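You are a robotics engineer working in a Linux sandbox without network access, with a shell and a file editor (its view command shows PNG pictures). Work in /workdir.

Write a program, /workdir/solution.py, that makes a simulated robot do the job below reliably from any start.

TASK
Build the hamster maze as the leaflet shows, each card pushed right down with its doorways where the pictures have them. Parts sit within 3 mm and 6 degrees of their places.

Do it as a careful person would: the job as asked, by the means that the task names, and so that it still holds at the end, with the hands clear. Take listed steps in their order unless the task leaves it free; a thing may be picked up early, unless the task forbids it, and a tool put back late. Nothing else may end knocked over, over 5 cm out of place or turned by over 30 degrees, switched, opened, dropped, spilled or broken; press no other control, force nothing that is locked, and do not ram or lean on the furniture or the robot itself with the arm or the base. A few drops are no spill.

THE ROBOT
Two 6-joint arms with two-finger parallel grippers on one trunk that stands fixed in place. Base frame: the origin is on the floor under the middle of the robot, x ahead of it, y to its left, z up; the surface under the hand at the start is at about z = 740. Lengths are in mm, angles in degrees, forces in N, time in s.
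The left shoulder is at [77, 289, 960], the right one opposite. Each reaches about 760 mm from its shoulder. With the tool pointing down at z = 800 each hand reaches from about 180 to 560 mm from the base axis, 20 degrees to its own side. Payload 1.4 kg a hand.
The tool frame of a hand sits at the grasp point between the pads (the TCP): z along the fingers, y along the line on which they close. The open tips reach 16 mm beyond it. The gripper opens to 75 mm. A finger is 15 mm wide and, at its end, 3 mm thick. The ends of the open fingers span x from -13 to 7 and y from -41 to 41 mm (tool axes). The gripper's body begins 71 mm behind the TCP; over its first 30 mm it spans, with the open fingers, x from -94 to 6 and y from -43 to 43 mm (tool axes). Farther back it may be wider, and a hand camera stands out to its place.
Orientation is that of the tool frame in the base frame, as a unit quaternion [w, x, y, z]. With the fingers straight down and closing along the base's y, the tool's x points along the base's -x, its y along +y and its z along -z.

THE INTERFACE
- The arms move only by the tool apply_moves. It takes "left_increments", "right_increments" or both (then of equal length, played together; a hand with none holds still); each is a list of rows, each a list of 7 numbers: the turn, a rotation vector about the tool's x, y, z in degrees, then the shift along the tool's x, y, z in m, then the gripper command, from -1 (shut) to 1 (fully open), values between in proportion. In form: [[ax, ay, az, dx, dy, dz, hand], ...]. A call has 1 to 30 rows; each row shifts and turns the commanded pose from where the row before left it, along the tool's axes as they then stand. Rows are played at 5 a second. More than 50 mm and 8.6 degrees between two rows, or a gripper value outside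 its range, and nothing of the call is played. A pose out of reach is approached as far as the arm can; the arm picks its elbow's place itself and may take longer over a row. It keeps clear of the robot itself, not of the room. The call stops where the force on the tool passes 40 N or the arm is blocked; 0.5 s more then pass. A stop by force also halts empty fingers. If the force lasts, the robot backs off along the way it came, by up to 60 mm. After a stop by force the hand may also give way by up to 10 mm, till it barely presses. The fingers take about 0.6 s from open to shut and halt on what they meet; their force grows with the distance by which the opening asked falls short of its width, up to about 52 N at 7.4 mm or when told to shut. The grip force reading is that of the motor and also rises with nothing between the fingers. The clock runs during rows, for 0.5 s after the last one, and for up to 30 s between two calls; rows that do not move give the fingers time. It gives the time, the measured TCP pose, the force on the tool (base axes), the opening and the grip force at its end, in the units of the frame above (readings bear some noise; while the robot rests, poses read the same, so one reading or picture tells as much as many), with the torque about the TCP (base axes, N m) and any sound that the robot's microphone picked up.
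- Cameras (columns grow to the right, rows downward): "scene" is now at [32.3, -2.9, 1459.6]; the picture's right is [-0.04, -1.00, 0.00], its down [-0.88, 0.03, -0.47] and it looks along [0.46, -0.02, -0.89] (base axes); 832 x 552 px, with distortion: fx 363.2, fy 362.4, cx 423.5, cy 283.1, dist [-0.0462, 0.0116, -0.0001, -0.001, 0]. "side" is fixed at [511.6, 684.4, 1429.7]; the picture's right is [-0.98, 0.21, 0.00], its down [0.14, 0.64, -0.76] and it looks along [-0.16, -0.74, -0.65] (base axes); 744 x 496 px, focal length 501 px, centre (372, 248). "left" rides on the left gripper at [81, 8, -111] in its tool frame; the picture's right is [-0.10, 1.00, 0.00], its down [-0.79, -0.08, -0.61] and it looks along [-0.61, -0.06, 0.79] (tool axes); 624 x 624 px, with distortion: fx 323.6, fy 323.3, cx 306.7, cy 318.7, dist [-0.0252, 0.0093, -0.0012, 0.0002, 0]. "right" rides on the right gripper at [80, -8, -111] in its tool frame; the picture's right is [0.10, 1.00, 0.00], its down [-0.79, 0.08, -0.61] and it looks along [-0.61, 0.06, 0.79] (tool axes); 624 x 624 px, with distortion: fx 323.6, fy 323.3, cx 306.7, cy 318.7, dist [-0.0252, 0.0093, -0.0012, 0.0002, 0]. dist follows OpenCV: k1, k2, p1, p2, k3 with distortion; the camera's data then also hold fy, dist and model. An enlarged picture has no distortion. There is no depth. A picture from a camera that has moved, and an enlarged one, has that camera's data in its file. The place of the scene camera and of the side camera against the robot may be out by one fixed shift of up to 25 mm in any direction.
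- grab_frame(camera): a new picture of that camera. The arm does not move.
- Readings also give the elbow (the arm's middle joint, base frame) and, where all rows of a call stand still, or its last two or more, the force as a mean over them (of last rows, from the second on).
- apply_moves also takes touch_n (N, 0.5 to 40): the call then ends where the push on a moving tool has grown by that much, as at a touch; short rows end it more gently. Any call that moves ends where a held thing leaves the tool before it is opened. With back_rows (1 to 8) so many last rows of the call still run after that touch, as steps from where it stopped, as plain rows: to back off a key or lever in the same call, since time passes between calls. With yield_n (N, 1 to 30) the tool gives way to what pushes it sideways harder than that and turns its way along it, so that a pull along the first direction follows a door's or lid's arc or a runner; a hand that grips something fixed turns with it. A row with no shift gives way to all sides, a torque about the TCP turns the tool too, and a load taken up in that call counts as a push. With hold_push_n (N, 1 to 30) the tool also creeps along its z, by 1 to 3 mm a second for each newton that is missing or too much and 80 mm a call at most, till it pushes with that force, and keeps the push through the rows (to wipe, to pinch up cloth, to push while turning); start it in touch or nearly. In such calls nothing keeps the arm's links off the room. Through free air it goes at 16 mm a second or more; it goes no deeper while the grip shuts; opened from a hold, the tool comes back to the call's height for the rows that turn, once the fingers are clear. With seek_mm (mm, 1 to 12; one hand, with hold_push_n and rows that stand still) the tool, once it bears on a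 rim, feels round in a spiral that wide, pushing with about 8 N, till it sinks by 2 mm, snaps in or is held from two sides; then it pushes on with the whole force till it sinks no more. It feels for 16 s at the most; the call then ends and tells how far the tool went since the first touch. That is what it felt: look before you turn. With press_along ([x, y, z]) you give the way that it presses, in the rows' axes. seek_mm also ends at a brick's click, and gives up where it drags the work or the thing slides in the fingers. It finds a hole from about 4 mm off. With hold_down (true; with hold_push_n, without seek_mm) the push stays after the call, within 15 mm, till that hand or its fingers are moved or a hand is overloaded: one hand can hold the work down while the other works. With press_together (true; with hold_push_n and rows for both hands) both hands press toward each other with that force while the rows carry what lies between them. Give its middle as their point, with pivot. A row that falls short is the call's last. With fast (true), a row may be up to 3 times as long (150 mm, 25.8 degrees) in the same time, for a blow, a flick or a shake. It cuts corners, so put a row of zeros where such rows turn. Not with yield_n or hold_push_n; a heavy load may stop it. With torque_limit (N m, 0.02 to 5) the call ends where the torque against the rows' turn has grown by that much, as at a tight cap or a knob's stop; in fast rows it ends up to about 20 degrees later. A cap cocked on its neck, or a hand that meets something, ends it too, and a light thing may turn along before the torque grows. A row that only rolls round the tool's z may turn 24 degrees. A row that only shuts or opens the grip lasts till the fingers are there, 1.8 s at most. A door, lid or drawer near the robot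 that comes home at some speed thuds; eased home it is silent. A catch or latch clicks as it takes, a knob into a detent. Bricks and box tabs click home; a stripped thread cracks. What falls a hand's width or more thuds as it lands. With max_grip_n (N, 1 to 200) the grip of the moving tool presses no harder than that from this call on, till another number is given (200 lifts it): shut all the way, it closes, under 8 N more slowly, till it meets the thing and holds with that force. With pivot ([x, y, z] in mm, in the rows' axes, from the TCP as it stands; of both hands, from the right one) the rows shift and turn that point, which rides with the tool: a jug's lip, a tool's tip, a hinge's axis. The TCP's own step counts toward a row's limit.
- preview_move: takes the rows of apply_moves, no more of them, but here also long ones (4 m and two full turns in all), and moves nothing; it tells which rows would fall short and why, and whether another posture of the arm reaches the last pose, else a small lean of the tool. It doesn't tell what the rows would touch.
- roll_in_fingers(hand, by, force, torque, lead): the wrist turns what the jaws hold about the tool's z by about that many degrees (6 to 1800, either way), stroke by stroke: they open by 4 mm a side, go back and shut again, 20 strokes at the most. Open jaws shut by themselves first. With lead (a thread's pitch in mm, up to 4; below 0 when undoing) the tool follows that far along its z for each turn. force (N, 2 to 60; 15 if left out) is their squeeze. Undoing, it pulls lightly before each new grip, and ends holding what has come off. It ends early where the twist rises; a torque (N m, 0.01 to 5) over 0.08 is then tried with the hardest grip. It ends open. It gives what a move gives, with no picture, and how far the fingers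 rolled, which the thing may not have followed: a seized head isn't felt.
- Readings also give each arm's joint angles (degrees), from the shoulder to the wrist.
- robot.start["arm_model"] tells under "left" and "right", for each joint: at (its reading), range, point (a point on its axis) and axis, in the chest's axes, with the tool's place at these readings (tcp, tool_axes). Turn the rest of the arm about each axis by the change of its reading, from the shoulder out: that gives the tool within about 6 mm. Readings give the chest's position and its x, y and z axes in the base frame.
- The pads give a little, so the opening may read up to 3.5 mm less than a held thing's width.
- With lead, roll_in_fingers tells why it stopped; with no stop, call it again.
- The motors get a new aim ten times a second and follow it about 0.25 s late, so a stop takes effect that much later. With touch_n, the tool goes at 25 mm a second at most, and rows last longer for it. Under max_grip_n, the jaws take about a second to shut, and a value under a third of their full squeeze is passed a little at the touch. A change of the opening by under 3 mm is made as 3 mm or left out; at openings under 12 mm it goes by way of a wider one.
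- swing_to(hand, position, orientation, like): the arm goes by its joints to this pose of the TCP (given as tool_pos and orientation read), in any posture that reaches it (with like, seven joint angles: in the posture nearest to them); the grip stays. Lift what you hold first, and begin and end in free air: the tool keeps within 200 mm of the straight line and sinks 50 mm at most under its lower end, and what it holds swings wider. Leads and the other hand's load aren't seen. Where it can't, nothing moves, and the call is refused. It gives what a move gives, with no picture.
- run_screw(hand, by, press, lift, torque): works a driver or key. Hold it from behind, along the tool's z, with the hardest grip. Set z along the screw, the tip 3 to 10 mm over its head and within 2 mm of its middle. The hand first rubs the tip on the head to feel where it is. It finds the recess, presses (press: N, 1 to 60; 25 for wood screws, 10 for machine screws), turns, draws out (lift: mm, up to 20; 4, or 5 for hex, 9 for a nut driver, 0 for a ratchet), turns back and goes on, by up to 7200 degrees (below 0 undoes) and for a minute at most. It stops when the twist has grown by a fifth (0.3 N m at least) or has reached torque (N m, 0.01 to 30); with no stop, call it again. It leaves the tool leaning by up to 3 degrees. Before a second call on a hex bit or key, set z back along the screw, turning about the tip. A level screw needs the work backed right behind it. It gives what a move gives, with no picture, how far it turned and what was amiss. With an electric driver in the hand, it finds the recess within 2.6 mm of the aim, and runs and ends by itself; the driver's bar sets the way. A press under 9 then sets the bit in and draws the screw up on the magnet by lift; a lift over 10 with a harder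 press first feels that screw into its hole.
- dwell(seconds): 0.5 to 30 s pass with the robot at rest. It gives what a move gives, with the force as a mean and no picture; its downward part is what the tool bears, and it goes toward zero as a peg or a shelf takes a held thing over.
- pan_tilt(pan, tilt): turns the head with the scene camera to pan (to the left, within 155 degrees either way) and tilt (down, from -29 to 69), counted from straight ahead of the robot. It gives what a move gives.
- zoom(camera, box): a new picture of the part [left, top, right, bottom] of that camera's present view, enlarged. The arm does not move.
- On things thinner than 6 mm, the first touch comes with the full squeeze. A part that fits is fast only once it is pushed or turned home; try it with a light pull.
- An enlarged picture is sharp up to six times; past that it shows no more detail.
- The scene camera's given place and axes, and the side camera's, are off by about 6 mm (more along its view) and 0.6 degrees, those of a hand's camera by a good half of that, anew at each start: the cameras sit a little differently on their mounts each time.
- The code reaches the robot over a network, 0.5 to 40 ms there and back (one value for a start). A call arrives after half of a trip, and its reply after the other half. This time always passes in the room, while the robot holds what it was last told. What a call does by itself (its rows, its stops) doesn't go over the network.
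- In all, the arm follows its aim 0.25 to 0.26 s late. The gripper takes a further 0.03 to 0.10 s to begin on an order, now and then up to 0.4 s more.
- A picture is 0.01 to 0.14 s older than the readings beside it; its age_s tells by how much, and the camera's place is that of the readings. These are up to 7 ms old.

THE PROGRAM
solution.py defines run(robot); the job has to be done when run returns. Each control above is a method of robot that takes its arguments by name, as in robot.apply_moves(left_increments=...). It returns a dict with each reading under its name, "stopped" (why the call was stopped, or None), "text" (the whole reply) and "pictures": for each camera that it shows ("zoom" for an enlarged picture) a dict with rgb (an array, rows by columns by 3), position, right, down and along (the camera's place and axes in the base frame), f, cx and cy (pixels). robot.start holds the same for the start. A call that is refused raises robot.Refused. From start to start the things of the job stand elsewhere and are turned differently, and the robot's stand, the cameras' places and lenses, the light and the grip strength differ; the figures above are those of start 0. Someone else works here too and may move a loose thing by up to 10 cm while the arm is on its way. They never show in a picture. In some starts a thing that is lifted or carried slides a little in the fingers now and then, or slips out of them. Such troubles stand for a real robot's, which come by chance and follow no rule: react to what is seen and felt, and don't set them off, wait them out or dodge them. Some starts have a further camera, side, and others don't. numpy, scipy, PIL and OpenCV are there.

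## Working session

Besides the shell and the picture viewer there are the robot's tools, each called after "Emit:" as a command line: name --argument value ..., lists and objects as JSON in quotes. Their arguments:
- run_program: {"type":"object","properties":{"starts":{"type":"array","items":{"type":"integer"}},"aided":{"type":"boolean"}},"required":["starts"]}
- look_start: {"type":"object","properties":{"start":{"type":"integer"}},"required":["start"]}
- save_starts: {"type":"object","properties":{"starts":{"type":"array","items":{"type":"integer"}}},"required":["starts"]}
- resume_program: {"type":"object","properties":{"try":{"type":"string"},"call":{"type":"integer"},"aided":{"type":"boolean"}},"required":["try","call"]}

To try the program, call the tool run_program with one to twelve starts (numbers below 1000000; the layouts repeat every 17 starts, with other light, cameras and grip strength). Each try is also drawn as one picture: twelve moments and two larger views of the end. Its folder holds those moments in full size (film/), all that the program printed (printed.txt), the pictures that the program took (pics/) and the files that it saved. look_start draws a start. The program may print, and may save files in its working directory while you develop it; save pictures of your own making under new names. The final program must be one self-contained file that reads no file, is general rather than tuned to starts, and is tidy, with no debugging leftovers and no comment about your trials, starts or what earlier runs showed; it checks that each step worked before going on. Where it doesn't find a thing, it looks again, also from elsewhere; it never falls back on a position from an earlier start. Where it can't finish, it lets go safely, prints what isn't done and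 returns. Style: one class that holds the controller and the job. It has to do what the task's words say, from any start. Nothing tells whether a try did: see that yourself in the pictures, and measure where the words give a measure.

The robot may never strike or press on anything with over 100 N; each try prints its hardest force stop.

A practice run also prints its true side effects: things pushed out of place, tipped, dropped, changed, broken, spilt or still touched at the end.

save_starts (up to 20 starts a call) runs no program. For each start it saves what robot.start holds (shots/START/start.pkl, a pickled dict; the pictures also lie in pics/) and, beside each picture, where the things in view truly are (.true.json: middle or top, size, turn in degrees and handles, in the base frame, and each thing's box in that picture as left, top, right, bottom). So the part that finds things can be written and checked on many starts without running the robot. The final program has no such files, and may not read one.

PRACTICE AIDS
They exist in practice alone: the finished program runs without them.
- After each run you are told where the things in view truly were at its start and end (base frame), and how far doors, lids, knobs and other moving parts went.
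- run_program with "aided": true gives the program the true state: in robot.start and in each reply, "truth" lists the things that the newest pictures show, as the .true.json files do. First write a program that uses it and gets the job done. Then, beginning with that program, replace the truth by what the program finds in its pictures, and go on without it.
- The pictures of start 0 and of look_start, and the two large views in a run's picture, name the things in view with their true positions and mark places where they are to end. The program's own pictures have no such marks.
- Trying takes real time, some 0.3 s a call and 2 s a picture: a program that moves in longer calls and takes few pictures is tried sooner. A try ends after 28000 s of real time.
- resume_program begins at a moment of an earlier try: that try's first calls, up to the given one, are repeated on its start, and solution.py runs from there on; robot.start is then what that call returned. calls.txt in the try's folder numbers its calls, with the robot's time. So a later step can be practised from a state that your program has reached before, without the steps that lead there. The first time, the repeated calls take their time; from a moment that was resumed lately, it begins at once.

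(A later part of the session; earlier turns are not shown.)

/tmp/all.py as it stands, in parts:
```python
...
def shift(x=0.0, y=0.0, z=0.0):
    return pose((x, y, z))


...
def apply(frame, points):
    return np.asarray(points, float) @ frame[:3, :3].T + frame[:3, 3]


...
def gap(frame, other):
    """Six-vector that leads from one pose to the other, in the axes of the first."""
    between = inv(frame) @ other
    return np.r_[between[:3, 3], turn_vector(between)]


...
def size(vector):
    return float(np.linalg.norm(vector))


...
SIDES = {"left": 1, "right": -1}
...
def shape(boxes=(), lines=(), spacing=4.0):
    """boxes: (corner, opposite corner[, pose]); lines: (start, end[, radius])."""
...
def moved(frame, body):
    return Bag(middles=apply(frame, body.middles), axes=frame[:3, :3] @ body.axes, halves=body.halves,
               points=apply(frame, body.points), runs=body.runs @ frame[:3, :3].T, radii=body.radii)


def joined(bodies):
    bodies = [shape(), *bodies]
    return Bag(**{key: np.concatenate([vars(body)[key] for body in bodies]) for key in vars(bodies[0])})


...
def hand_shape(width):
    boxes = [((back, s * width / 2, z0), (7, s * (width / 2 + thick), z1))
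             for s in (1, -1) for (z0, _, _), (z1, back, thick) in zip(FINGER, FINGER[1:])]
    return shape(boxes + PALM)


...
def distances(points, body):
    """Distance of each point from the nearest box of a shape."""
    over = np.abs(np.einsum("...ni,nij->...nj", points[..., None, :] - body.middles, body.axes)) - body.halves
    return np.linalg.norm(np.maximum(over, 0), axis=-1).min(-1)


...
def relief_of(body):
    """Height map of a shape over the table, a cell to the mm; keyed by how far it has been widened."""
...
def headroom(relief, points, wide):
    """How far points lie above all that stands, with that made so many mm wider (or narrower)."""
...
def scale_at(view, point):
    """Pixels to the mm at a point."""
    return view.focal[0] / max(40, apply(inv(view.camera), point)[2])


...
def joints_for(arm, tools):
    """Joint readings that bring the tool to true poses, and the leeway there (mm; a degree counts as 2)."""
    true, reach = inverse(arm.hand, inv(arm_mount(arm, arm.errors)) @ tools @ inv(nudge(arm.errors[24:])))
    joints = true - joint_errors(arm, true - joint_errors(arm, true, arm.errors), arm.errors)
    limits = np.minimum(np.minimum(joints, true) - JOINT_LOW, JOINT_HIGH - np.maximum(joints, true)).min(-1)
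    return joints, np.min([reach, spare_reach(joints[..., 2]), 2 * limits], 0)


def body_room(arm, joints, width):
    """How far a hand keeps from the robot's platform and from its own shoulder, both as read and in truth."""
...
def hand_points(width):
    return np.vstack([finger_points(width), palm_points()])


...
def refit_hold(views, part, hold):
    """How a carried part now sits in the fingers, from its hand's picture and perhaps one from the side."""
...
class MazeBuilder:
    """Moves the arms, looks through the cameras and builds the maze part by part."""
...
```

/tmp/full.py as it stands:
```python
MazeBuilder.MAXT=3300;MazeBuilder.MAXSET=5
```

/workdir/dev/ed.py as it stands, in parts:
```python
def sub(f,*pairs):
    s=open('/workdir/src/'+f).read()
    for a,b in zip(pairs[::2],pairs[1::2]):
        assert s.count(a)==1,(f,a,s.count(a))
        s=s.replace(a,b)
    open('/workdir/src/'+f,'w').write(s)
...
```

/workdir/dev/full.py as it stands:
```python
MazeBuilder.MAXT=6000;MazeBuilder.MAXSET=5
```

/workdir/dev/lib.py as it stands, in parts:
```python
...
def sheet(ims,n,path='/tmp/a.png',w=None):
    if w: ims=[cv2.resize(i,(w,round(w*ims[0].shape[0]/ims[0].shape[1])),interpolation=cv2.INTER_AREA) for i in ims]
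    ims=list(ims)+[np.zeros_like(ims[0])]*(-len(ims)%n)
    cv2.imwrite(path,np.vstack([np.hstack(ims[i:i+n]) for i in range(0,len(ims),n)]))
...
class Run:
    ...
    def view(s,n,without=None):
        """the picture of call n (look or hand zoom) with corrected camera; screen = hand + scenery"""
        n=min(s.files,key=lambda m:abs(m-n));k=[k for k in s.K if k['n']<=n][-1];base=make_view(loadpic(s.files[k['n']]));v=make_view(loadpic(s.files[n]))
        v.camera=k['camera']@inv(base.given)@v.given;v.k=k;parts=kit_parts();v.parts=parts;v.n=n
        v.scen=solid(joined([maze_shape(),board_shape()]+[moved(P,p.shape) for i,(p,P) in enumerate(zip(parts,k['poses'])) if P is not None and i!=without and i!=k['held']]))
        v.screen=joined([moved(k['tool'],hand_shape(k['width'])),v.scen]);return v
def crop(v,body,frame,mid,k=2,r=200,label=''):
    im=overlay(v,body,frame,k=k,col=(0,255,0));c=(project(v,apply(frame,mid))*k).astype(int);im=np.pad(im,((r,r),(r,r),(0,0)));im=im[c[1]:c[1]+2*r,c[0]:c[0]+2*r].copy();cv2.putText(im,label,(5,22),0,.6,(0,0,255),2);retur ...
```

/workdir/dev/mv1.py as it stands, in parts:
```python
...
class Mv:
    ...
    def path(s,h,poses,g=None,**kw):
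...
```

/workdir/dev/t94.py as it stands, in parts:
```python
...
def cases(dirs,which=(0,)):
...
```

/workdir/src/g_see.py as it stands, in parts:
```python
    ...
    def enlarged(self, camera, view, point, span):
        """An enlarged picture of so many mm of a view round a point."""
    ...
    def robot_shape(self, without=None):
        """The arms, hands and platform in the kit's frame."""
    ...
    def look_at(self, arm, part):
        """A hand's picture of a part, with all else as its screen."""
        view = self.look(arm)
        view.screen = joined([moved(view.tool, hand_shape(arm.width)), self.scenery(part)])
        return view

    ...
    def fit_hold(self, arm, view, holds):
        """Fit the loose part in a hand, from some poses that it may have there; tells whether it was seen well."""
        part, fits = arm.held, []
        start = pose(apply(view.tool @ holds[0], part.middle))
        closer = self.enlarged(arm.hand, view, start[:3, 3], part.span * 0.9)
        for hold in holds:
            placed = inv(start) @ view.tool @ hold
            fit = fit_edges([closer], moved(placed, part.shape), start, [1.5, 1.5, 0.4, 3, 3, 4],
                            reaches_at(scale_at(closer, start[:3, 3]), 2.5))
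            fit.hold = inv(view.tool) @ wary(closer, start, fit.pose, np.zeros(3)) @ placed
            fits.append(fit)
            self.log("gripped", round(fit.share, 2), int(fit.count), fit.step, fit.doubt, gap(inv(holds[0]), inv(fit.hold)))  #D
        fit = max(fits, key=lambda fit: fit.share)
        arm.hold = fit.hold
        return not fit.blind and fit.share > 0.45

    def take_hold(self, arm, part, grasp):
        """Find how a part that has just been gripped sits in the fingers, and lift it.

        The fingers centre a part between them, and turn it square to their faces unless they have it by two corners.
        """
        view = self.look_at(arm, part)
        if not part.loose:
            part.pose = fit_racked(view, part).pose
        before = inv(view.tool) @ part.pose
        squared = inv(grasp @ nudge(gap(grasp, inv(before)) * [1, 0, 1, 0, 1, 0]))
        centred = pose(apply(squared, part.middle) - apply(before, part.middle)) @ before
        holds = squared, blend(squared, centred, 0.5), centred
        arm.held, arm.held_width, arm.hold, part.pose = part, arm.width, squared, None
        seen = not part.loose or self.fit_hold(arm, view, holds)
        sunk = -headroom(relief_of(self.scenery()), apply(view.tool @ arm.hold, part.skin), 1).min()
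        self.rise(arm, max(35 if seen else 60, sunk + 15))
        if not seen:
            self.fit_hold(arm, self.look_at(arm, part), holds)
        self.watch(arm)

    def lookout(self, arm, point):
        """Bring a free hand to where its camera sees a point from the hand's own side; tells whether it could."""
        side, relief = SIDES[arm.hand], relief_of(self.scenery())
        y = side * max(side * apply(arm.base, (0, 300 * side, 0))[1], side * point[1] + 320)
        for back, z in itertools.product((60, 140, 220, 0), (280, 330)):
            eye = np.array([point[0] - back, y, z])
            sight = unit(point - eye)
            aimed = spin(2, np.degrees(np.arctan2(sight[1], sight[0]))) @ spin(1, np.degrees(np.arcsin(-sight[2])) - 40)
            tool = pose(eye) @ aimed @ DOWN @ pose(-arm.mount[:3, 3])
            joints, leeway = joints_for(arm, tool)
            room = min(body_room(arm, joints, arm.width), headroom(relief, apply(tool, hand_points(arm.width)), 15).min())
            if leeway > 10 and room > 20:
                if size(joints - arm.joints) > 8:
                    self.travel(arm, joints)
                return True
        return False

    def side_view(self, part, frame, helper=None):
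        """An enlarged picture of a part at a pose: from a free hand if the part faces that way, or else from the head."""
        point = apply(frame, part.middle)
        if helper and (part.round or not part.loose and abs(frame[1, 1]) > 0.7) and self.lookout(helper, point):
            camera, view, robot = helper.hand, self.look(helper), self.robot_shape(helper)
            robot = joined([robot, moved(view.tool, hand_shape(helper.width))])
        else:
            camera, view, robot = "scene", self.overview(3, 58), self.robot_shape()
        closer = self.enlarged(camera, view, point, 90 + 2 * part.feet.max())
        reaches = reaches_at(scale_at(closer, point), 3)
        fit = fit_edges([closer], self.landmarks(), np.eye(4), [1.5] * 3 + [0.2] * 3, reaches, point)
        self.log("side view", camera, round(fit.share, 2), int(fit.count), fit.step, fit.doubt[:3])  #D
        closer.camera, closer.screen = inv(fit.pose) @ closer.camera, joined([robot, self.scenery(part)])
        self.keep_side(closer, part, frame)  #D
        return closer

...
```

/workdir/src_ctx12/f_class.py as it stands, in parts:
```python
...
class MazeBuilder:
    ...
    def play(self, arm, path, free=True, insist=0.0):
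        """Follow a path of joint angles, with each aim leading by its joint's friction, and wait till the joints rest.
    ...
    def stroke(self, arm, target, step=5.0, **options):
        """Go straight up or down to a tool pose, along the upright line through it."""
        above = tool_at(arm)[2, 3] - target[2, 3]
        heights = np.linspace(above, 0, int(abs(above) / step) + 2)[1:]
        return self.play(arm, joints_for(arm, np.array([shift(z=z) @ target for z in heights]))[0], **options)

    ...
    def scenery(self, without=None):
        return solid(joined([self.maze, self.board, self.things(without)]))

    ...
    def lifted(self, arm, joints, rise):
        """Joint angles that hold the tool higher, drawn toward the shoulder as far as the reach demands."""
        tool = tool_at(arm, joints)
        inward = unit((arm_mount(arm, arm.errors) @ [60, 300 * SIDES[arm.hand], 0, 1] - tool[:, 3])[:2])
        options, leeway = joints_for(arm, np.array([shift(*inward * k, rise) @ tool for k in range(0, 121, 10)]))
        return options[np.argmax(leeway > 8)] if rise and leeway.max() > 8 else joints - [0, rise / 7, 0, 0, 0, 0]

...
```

View /tmp/a.png

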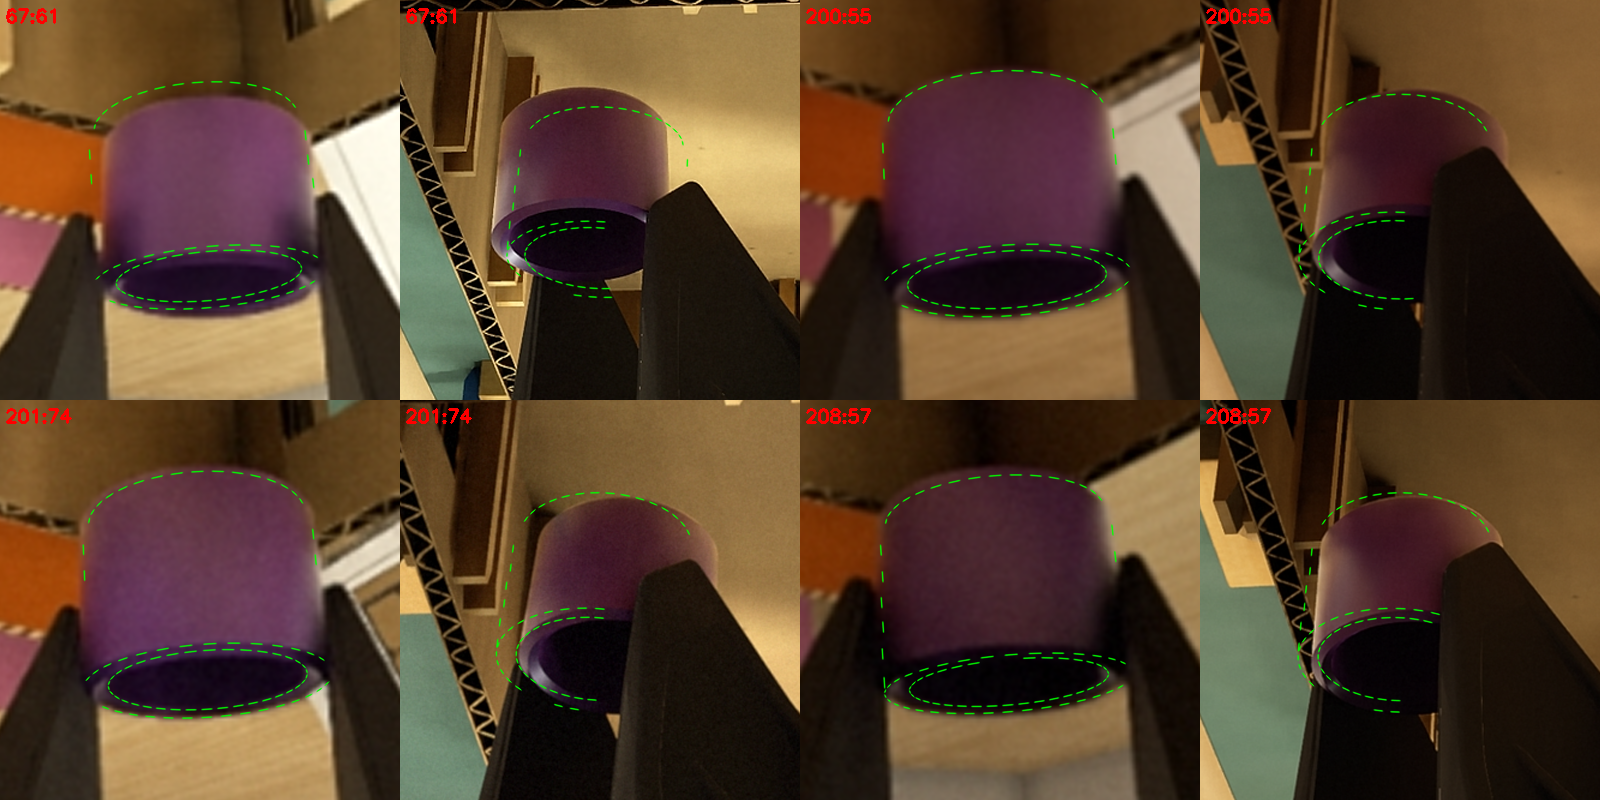

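```bash
cd /workdir; cat > dev/t95.py <<'E'
import sys;B=sys.argv[1:];sys.argv=sys.argv[:1]
exec(open('/workdir/dev/t94.py').read())
def shrink(v,k):
    w=Bag(**vars(v));w.rgb=cv2.resize(v.rgb,None,fx=k,fy=k,interpolation=cv2.INTER_AREA);k=w.rgb.shape[1]/v.rgb.shape[1]
    w.rgb=w.rgb+np.random.default_rng(0).normal(size=w.rgb.shape).astype(np.float32)*2
    w.smooth=cv2.GaussianBlur(w.rgb,(0,0),.7);w.focal=v.focal*k;w.centre=(v.centre+.5)*k-.5;w.maps={};return w
L=[];MazeBuilder.log=lambda s,*a:L.append(a)
ims=[]
for c in cases(sorted(glob.glob('/workdir/runs/04[12]*'))):
    t=c.views[0].tool;mid=lambda h:apply(t@h,c.part.middle);sc=scale_at(c.views[1],mid(c.hold));s='%-8s sc %.1f'%(c.name,sc)
    ref=c.true if c.true is not None else mid(c.hold)
    if c.true is not None: s+=' start %s'%(mid(c.hold)-ref)[:2]
    for k in (1,2.5/sc):
        side=shrink(c.views[1],k) if k<1 else c.views[1]
        h=refit_hold([c.views[0],side],c.part,c.hold);a=L[-1];s+=' | %.2f %d %.2f %d %s %s'%(a[1],a[2],a[5],a[6],a[-1] or '    ',mid(h)-ref)
    print(s,'T' if c.true is not None else '')
    if c.name in B: ims+=[crop(v,c.part.shape,t@h,c.part.middle,k,200,c.name) for v,k in zip((c.views[0],side),(3.5,2.5))]
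if ims: sheet(ims,4)
E
python3 dev/t95.py 201:74 67:61 200:55 208:57
```

```text
63:103   sc 4.6 start [ 1.93 -0.36] | 0.43 53 0.56 69 SLID [ 0.07  1.75 -0.05] | 0.44 54 0.60 76 SLID [0.3  1.13 2.16] T
64:57    sc 5.2 start [ 1.51 -0.86] | 0.47 65 0.47 65      [ 1.51 -0.86  2.23] | 0.54 76 0.55 76      [ 1.37 -0.73  2.12] T
67:61    sc 4.7 start [-2.69  3.08] | 0.26 36 0.48 80 SLID [ 3.32 -2.52  0.71] | 0.30 42 0.52 82 SLID [ 1.29 -0.32  1.86] T
67:123   sc 4.7 start [-1.13  0.3 ] | 0.69 87 0.83 80      [-0.8  -0.07  0.67] | 0.74 94 0.85 82      [-0.7  -0.17  0.65] T
67:137   sc 4.3 start [-0.27  0.52] | 0.59 32 0.70 16      [-0.31  0.48  1.23] | 0.59 32 0.70 16      [-0.31  0.48  1.23] T
67:153   sc 4.3 start [-0.49  0.04] | 0.60 39 0.79 20      [-0.52  0.01  1.06] | 0.60 39 0.79 20      [-0.52  0.01  1.06] T
67:171   sc 4.3 start [-0.94  0.48] | 0.52 31 0.69 17      [-0.97  0.44  1.29] | 0.52 31 0.70 18      [-0.97  0.44  1.29] T
67:187   sc 4.3 start [-1.16  0.09] | 0.57 37 0.60 40      [-1.2   0.05  1.46] | 0.57 37 0.60 40      [-1.2   0.05  1.46] T
67:203   sc 4.3 start [-0.95  0.07] | 0.65 35 0.66 15      [-0.94  0.08  2.2 ] | 0.65 35 0.67 18      [-0.94  0.08  2.2 ] T
67:219   sc 4.3 start [-1.04  0.16] | 0.58 37 0.53 16      [-1.05  0.15  2.17] | 0.58 37 0.53 16      [-1.05  0.15  2.17] T
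67:239   sc 4.3 start [-0.39  0.67] | 0.69 44 0.71 45      [-0.38  0.68  2.26] | 0.69 44 0.71 45      [-0.38  0.68  2.26] T
67:307   sc 4.6 start [ 1.02 -0.04] | 0.41 54 0.57 73 SLID [-0.71  1.37  0.01] | 0.45 58 0.53 71 SLID [ 1.58 -0.78  1.41] T
67:330   sc 4.3 start [ 0.75 -0.56] | 0.19 9 0.59 31 SLID [-0.46  0.74  0.15] | 0.19 9 0.59 31 SLID [-0.46  0.74  0.15] T
67:366   sc 4.4 start [-1.2   1.12] | 0.62 61 0.64 62      [-0.48  0.4   0.52] | 0.68 65 0.67 65      [-0.55  0.4   0.51] T
67:573   sc 4.6 start [0.63 0.24] | 0.52 72 0.54 75      [0.7  0.26 2.15] | 0.60 83 0.61 81      [0.56 0.33 2.18] T
68:71    sc 4.2 start [ 0.94 -0.4 ] | 0.59 60 0.60 60      [ 0.91 -0.44 -1.95] | 0.60 61 0.59 59      [ 0.9  -0.45 -1.95] T
73:67    sc 5.2 start [ 2.57 -1.77] | 0.49 69 0.55 76 SLID [ 1.42 -0.47  0.84] | 0.50 71 0.62 88 SLID [ 1.52 -0.78  0.71] T
75:154   sc 4.6 start [0.2  0.75] | 0.91 100 0.91 100      [0.17 0.72 0.95] | 0.93 102 0.93 102      [0.17 0.72 0.92] T
200:55   sc 5.2 | 0.49 69 0.50 72      [0. 0. 0.] | 0.53 75 0.53 75      [-0.28  0.26  0.04] 
201:74   sc 5.2 | 0.43 60 0.49 65      [0. 0. 0.] | 0.51 72 0.57 78 SLID [-2.03  2.1   0.72] 
201:384  sc 5.2 | 0.40 56 0.62 85 SLID [-1.17  1.22  0.42] | 0.68 94 0.71 99      [-1.14  1.06  0.42] 
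202:59   sc 4.8 | 0.58 87 0.62 93      [0.44 0.4  0.19] | 0.69 103 0.68 101      [0.3  0.3  0.07] 
203:62   sc 4.7 | 0.52 75 0.48 70      [-0.46  0.27  0.03] | 0.54 78 0.56 81      [-0.53  0.42  0.12] 
204:63   sc 4.1 | 0.79 82 0.81 84      [0.13 0.13 0.27] | 0.79 82 0.81 84      [0.14 0.14 0.57] 
205:62   sc 5.3 | 0.57 85 0.60 89      [-0.51  0.95  0.29] | 0.61 91 0.64 93      [-0.47  0.87  0.29] 
206:61   sc 5.3 | 0.59 86 0.62 89      [-0.72  0.2   0.32] | 0.65 96 0.68 97      [-0.56  0.08  0.2 ] 
207:116  sc 4.5 | 0.89 93 0.90 94      [-0.03 -0.02 -0.29] | 0.92 96 0.92 96      [-0.03 -0.02 -0.28] 
208:57   sc 5.2 | 0.37 55 0.62 90 SLID [-1.46  0.97 -0.13] | 0.55 80 0.63 93      [-1.24  1.13 -0.01] 
209:63   sc 5.3 | 0.46 66 0.50 75      [0. 0. 0.] | 0.52 76 0.52 76      [ 0.02 -0.04 -0.04] 
```

View /tmp/a.png

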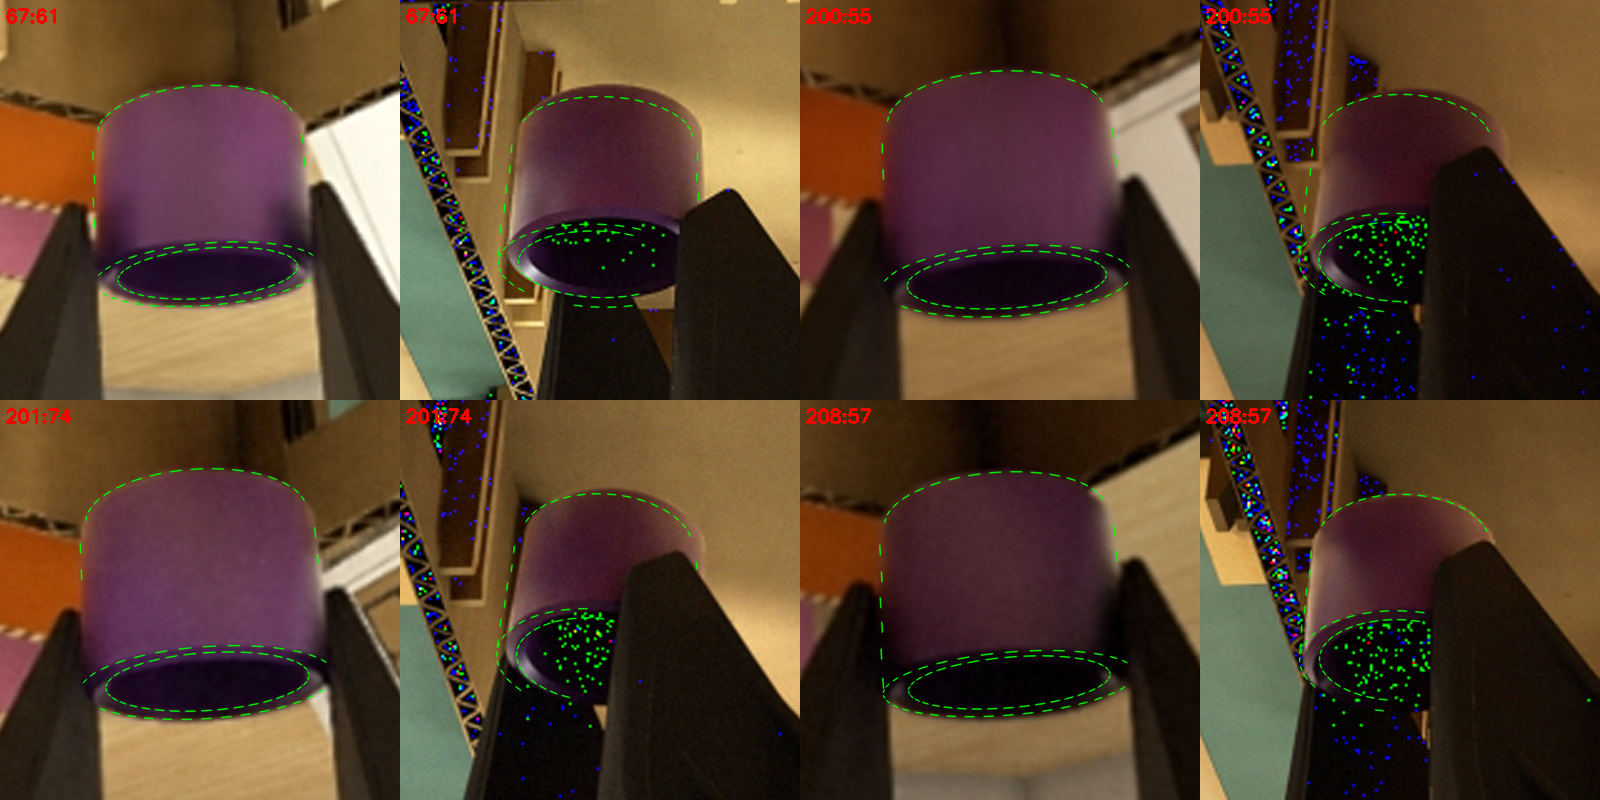

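```bash
cd /workdir; cp -r src src_ok2; cat > /tmp/e.py <<'E'
exec(open('dev/ed.py').read())
sub('g_see.py',
"""        point = apply(frame, part.middle)
        if helper and""","""        point, span = apply(frame, part.middle), 90 + 2 * part.feet.max()
        if helper and""",
"""            robot = joined([robot, moved(view.tool, hand_shape(helper.width))])
""","""            robot, span = joined([robot, moved(view.tool, hand_shape(helper.width))]), max(span, 250)
""",
"closer = self.enlarged(camera, view, point, 90 + 2 * part.feet.max())","closer = self.enlarged(camera, view, point, span)",
"""            room = min(body_room(arm, joints, arm.width), headroom(relief, apply(tool, hand_points(arm.width)), 15).min())
            if leeway > 10 and room > 20:""","""            skin = apply(tool, hand_points(arm.width))
            rooms = body_room(arm, joints, arm.width), headroom(relief, skin, 15).min(), distances(skin, robot).min()
            if leeway > 10 and min(rooms) > 20:""",
"side, relief = SIDES[arm.hand], relief_of(self.scenery())","side, relief, robot = SIDES[arm.hand], relief_of(self.scenery()), self.robot_shape(arm)",
"""        if not seen:
            self.fit_hold(arm, self.look_at(arm, part), holds)""","""        if not seen or size(gap(squared, arm.hold)[3:]) > 4:
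            self.fit_hold(arm, self.look_at(arm, part), holds + (arm.hold,) * seen)""",
"""turn it square to their faces unless they have it by two corners.
""","""turn it square to their faces unless they have it by two corners;
        one that was gripped askew may still turn as it is lifted.
""",
"        return not fit.blind and fit.share > 0.45","        return bool(not fit.blind and fit.share > 0.45)")
sub('f_class.py',
'''        """Go straight up or down to a tool pose, along the upright line through it."""''','''        """Go straight up or down to a tool pose, joining the upright line through it where that is within reach."""''',
"""        return self.play(arm, joints_for(arm, np.array([shift(z=z) @ target for z in heights]))[0], **options)""",
"""        path, leeway = joints_for(arm, np.array([shift(z=z) @ target for z in heights]))
        return self.play(arm, path[np.argmax(leeway > 5):], **options)""")
E
python3 /tmp/e.py; python3 dev/mk.py dev/full.py; awk 'length>130' src/*.py | grep -v '#D$'; grep -n "def take_hold" -A26 src/g_see.py; grep -n "def lookout" -A18 src/g_see.py
```

```text
2087 lines
268:    def take_hold(self, arm, part, grasp):
269-        """Find how a part that has just been gripped sits in the fingers, and lift it.
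270-
271-        The fingers centre a part between them, and turn it square to their faces unless they have it by two corners;
272-        one that was gripped askew may still turn as it is lifted.
273-        """
274-        view = self.look_at(arm, part)
275-        if not part.loose:
276-            part.pose = fit_racked(view, part).pose
277-        before = inv(view.tool) @ part.pose
278-        squared = inv(grasp @ nudge(gap(grasp, inv(before)) * [1, 0, 1, 0, 1, 0]))
279-        centred = pose(apply(squared, part.middle) - apply(before, part.middle)) @ before
280-        holds = squared, blend(squared, centred, 0.5), centred
281-        arm.held, arm.held_width, arm.hold, part.pose = part, arm.width, squared, None
282-        seen = not part.loose or self.fit_hold(arm, view, holds)
283-        sunk = -headroom(relief_of(self.scenery()), apply(view.tool @ arm.hold, part.skin), 1).min()
284-        self.rise(arm, max(35 if seen else 60, sunk + 15))
285-        if not seen or size(gap(squared, arm.hold)[3:]) > 4:
286-            self.fit_hold(arm, self.look_at(arm, part), holds + (arm.hold,) * seen)
287-        self.watch(arm)
288-
289-    def lookout(self, arm, point):
290-        """Bring a free hand to where its camera sees a point from the hand's own side; tells whether it could."""
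291-        side, relief, robot = SIDES[arm.hand], relief_of(self.scenery()), self.robot_shape(arm)
292-        y = side * max(side * apply(arm.base, (0, 300 * side, 0))[1], side * point[1] + 320)
293-        for back, z in itertools.product((60, 140, 220, 0), (280, 330)):
294-            eye = np.array([point[0] - back, y, z])
289:    def lookout(self, arm, point):
290-        """Bring a free hand to where its camera sees a point from the hand's own side; tells whether it could."""
291-        side, relief, robot = SIDES[arm.hand], relief_of(self.scenery()), self.robot_shape(arm)
292-        y = side * max(side * apply(arm.base, (0, 300 * side, 0))[1], side * point[1] + 320)
293-        for back, z in itertools.product((60, 140, 220, 0), (280, 330)):
294-            eye = np.array([point[0] - back, y, z])
295-            sight = unit(point - eye)
296-            aimed = spin(2, np.degrees(np.arctan2(sight[1], sight[0]))) @ spin(1, np.degrees(np.arcsin(-sight[2])) - 40)
297-            tool = pose(eye) @ aimed @ DOWN @ pose(-arm.mount[:3, 3])
298-            joints, leeway = joints_for(arm, tool)
299-            skin = apply(tool, hand_points(arm.width))
300-            rooms = body_room(arm, joints, arm.width), headroom(relief, skin, 15).min(), distances(skin, robot).min()
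301-            if leeway > 10 and min(rooms) > 20:
302-                if size(joints - arm.joints) > 8:
303-                    self.travel(arm, joints)
304-                return True
305-        return False
306-
307-    def side_view(self, part, frame, helper=None):
```

```bash
cd /workdir; cat > /tmp/e.py <<'E'
exec(open('dev/ed.py').read())
sub('g_see.py',"holds + (arm.hold,) * seen)","(*holds, arm.hold))","return bool(not fit.blind and fit.share > 0.45)","return not fit.blind and fit.share > 0.45")
E
python3 /tmp/e.py; python3 dev/mk.py dev/full.py; df -h /workdir | tail -1
```

```text
2087 lines
/dev/vda        252G  9.2G   72G  12% /
```

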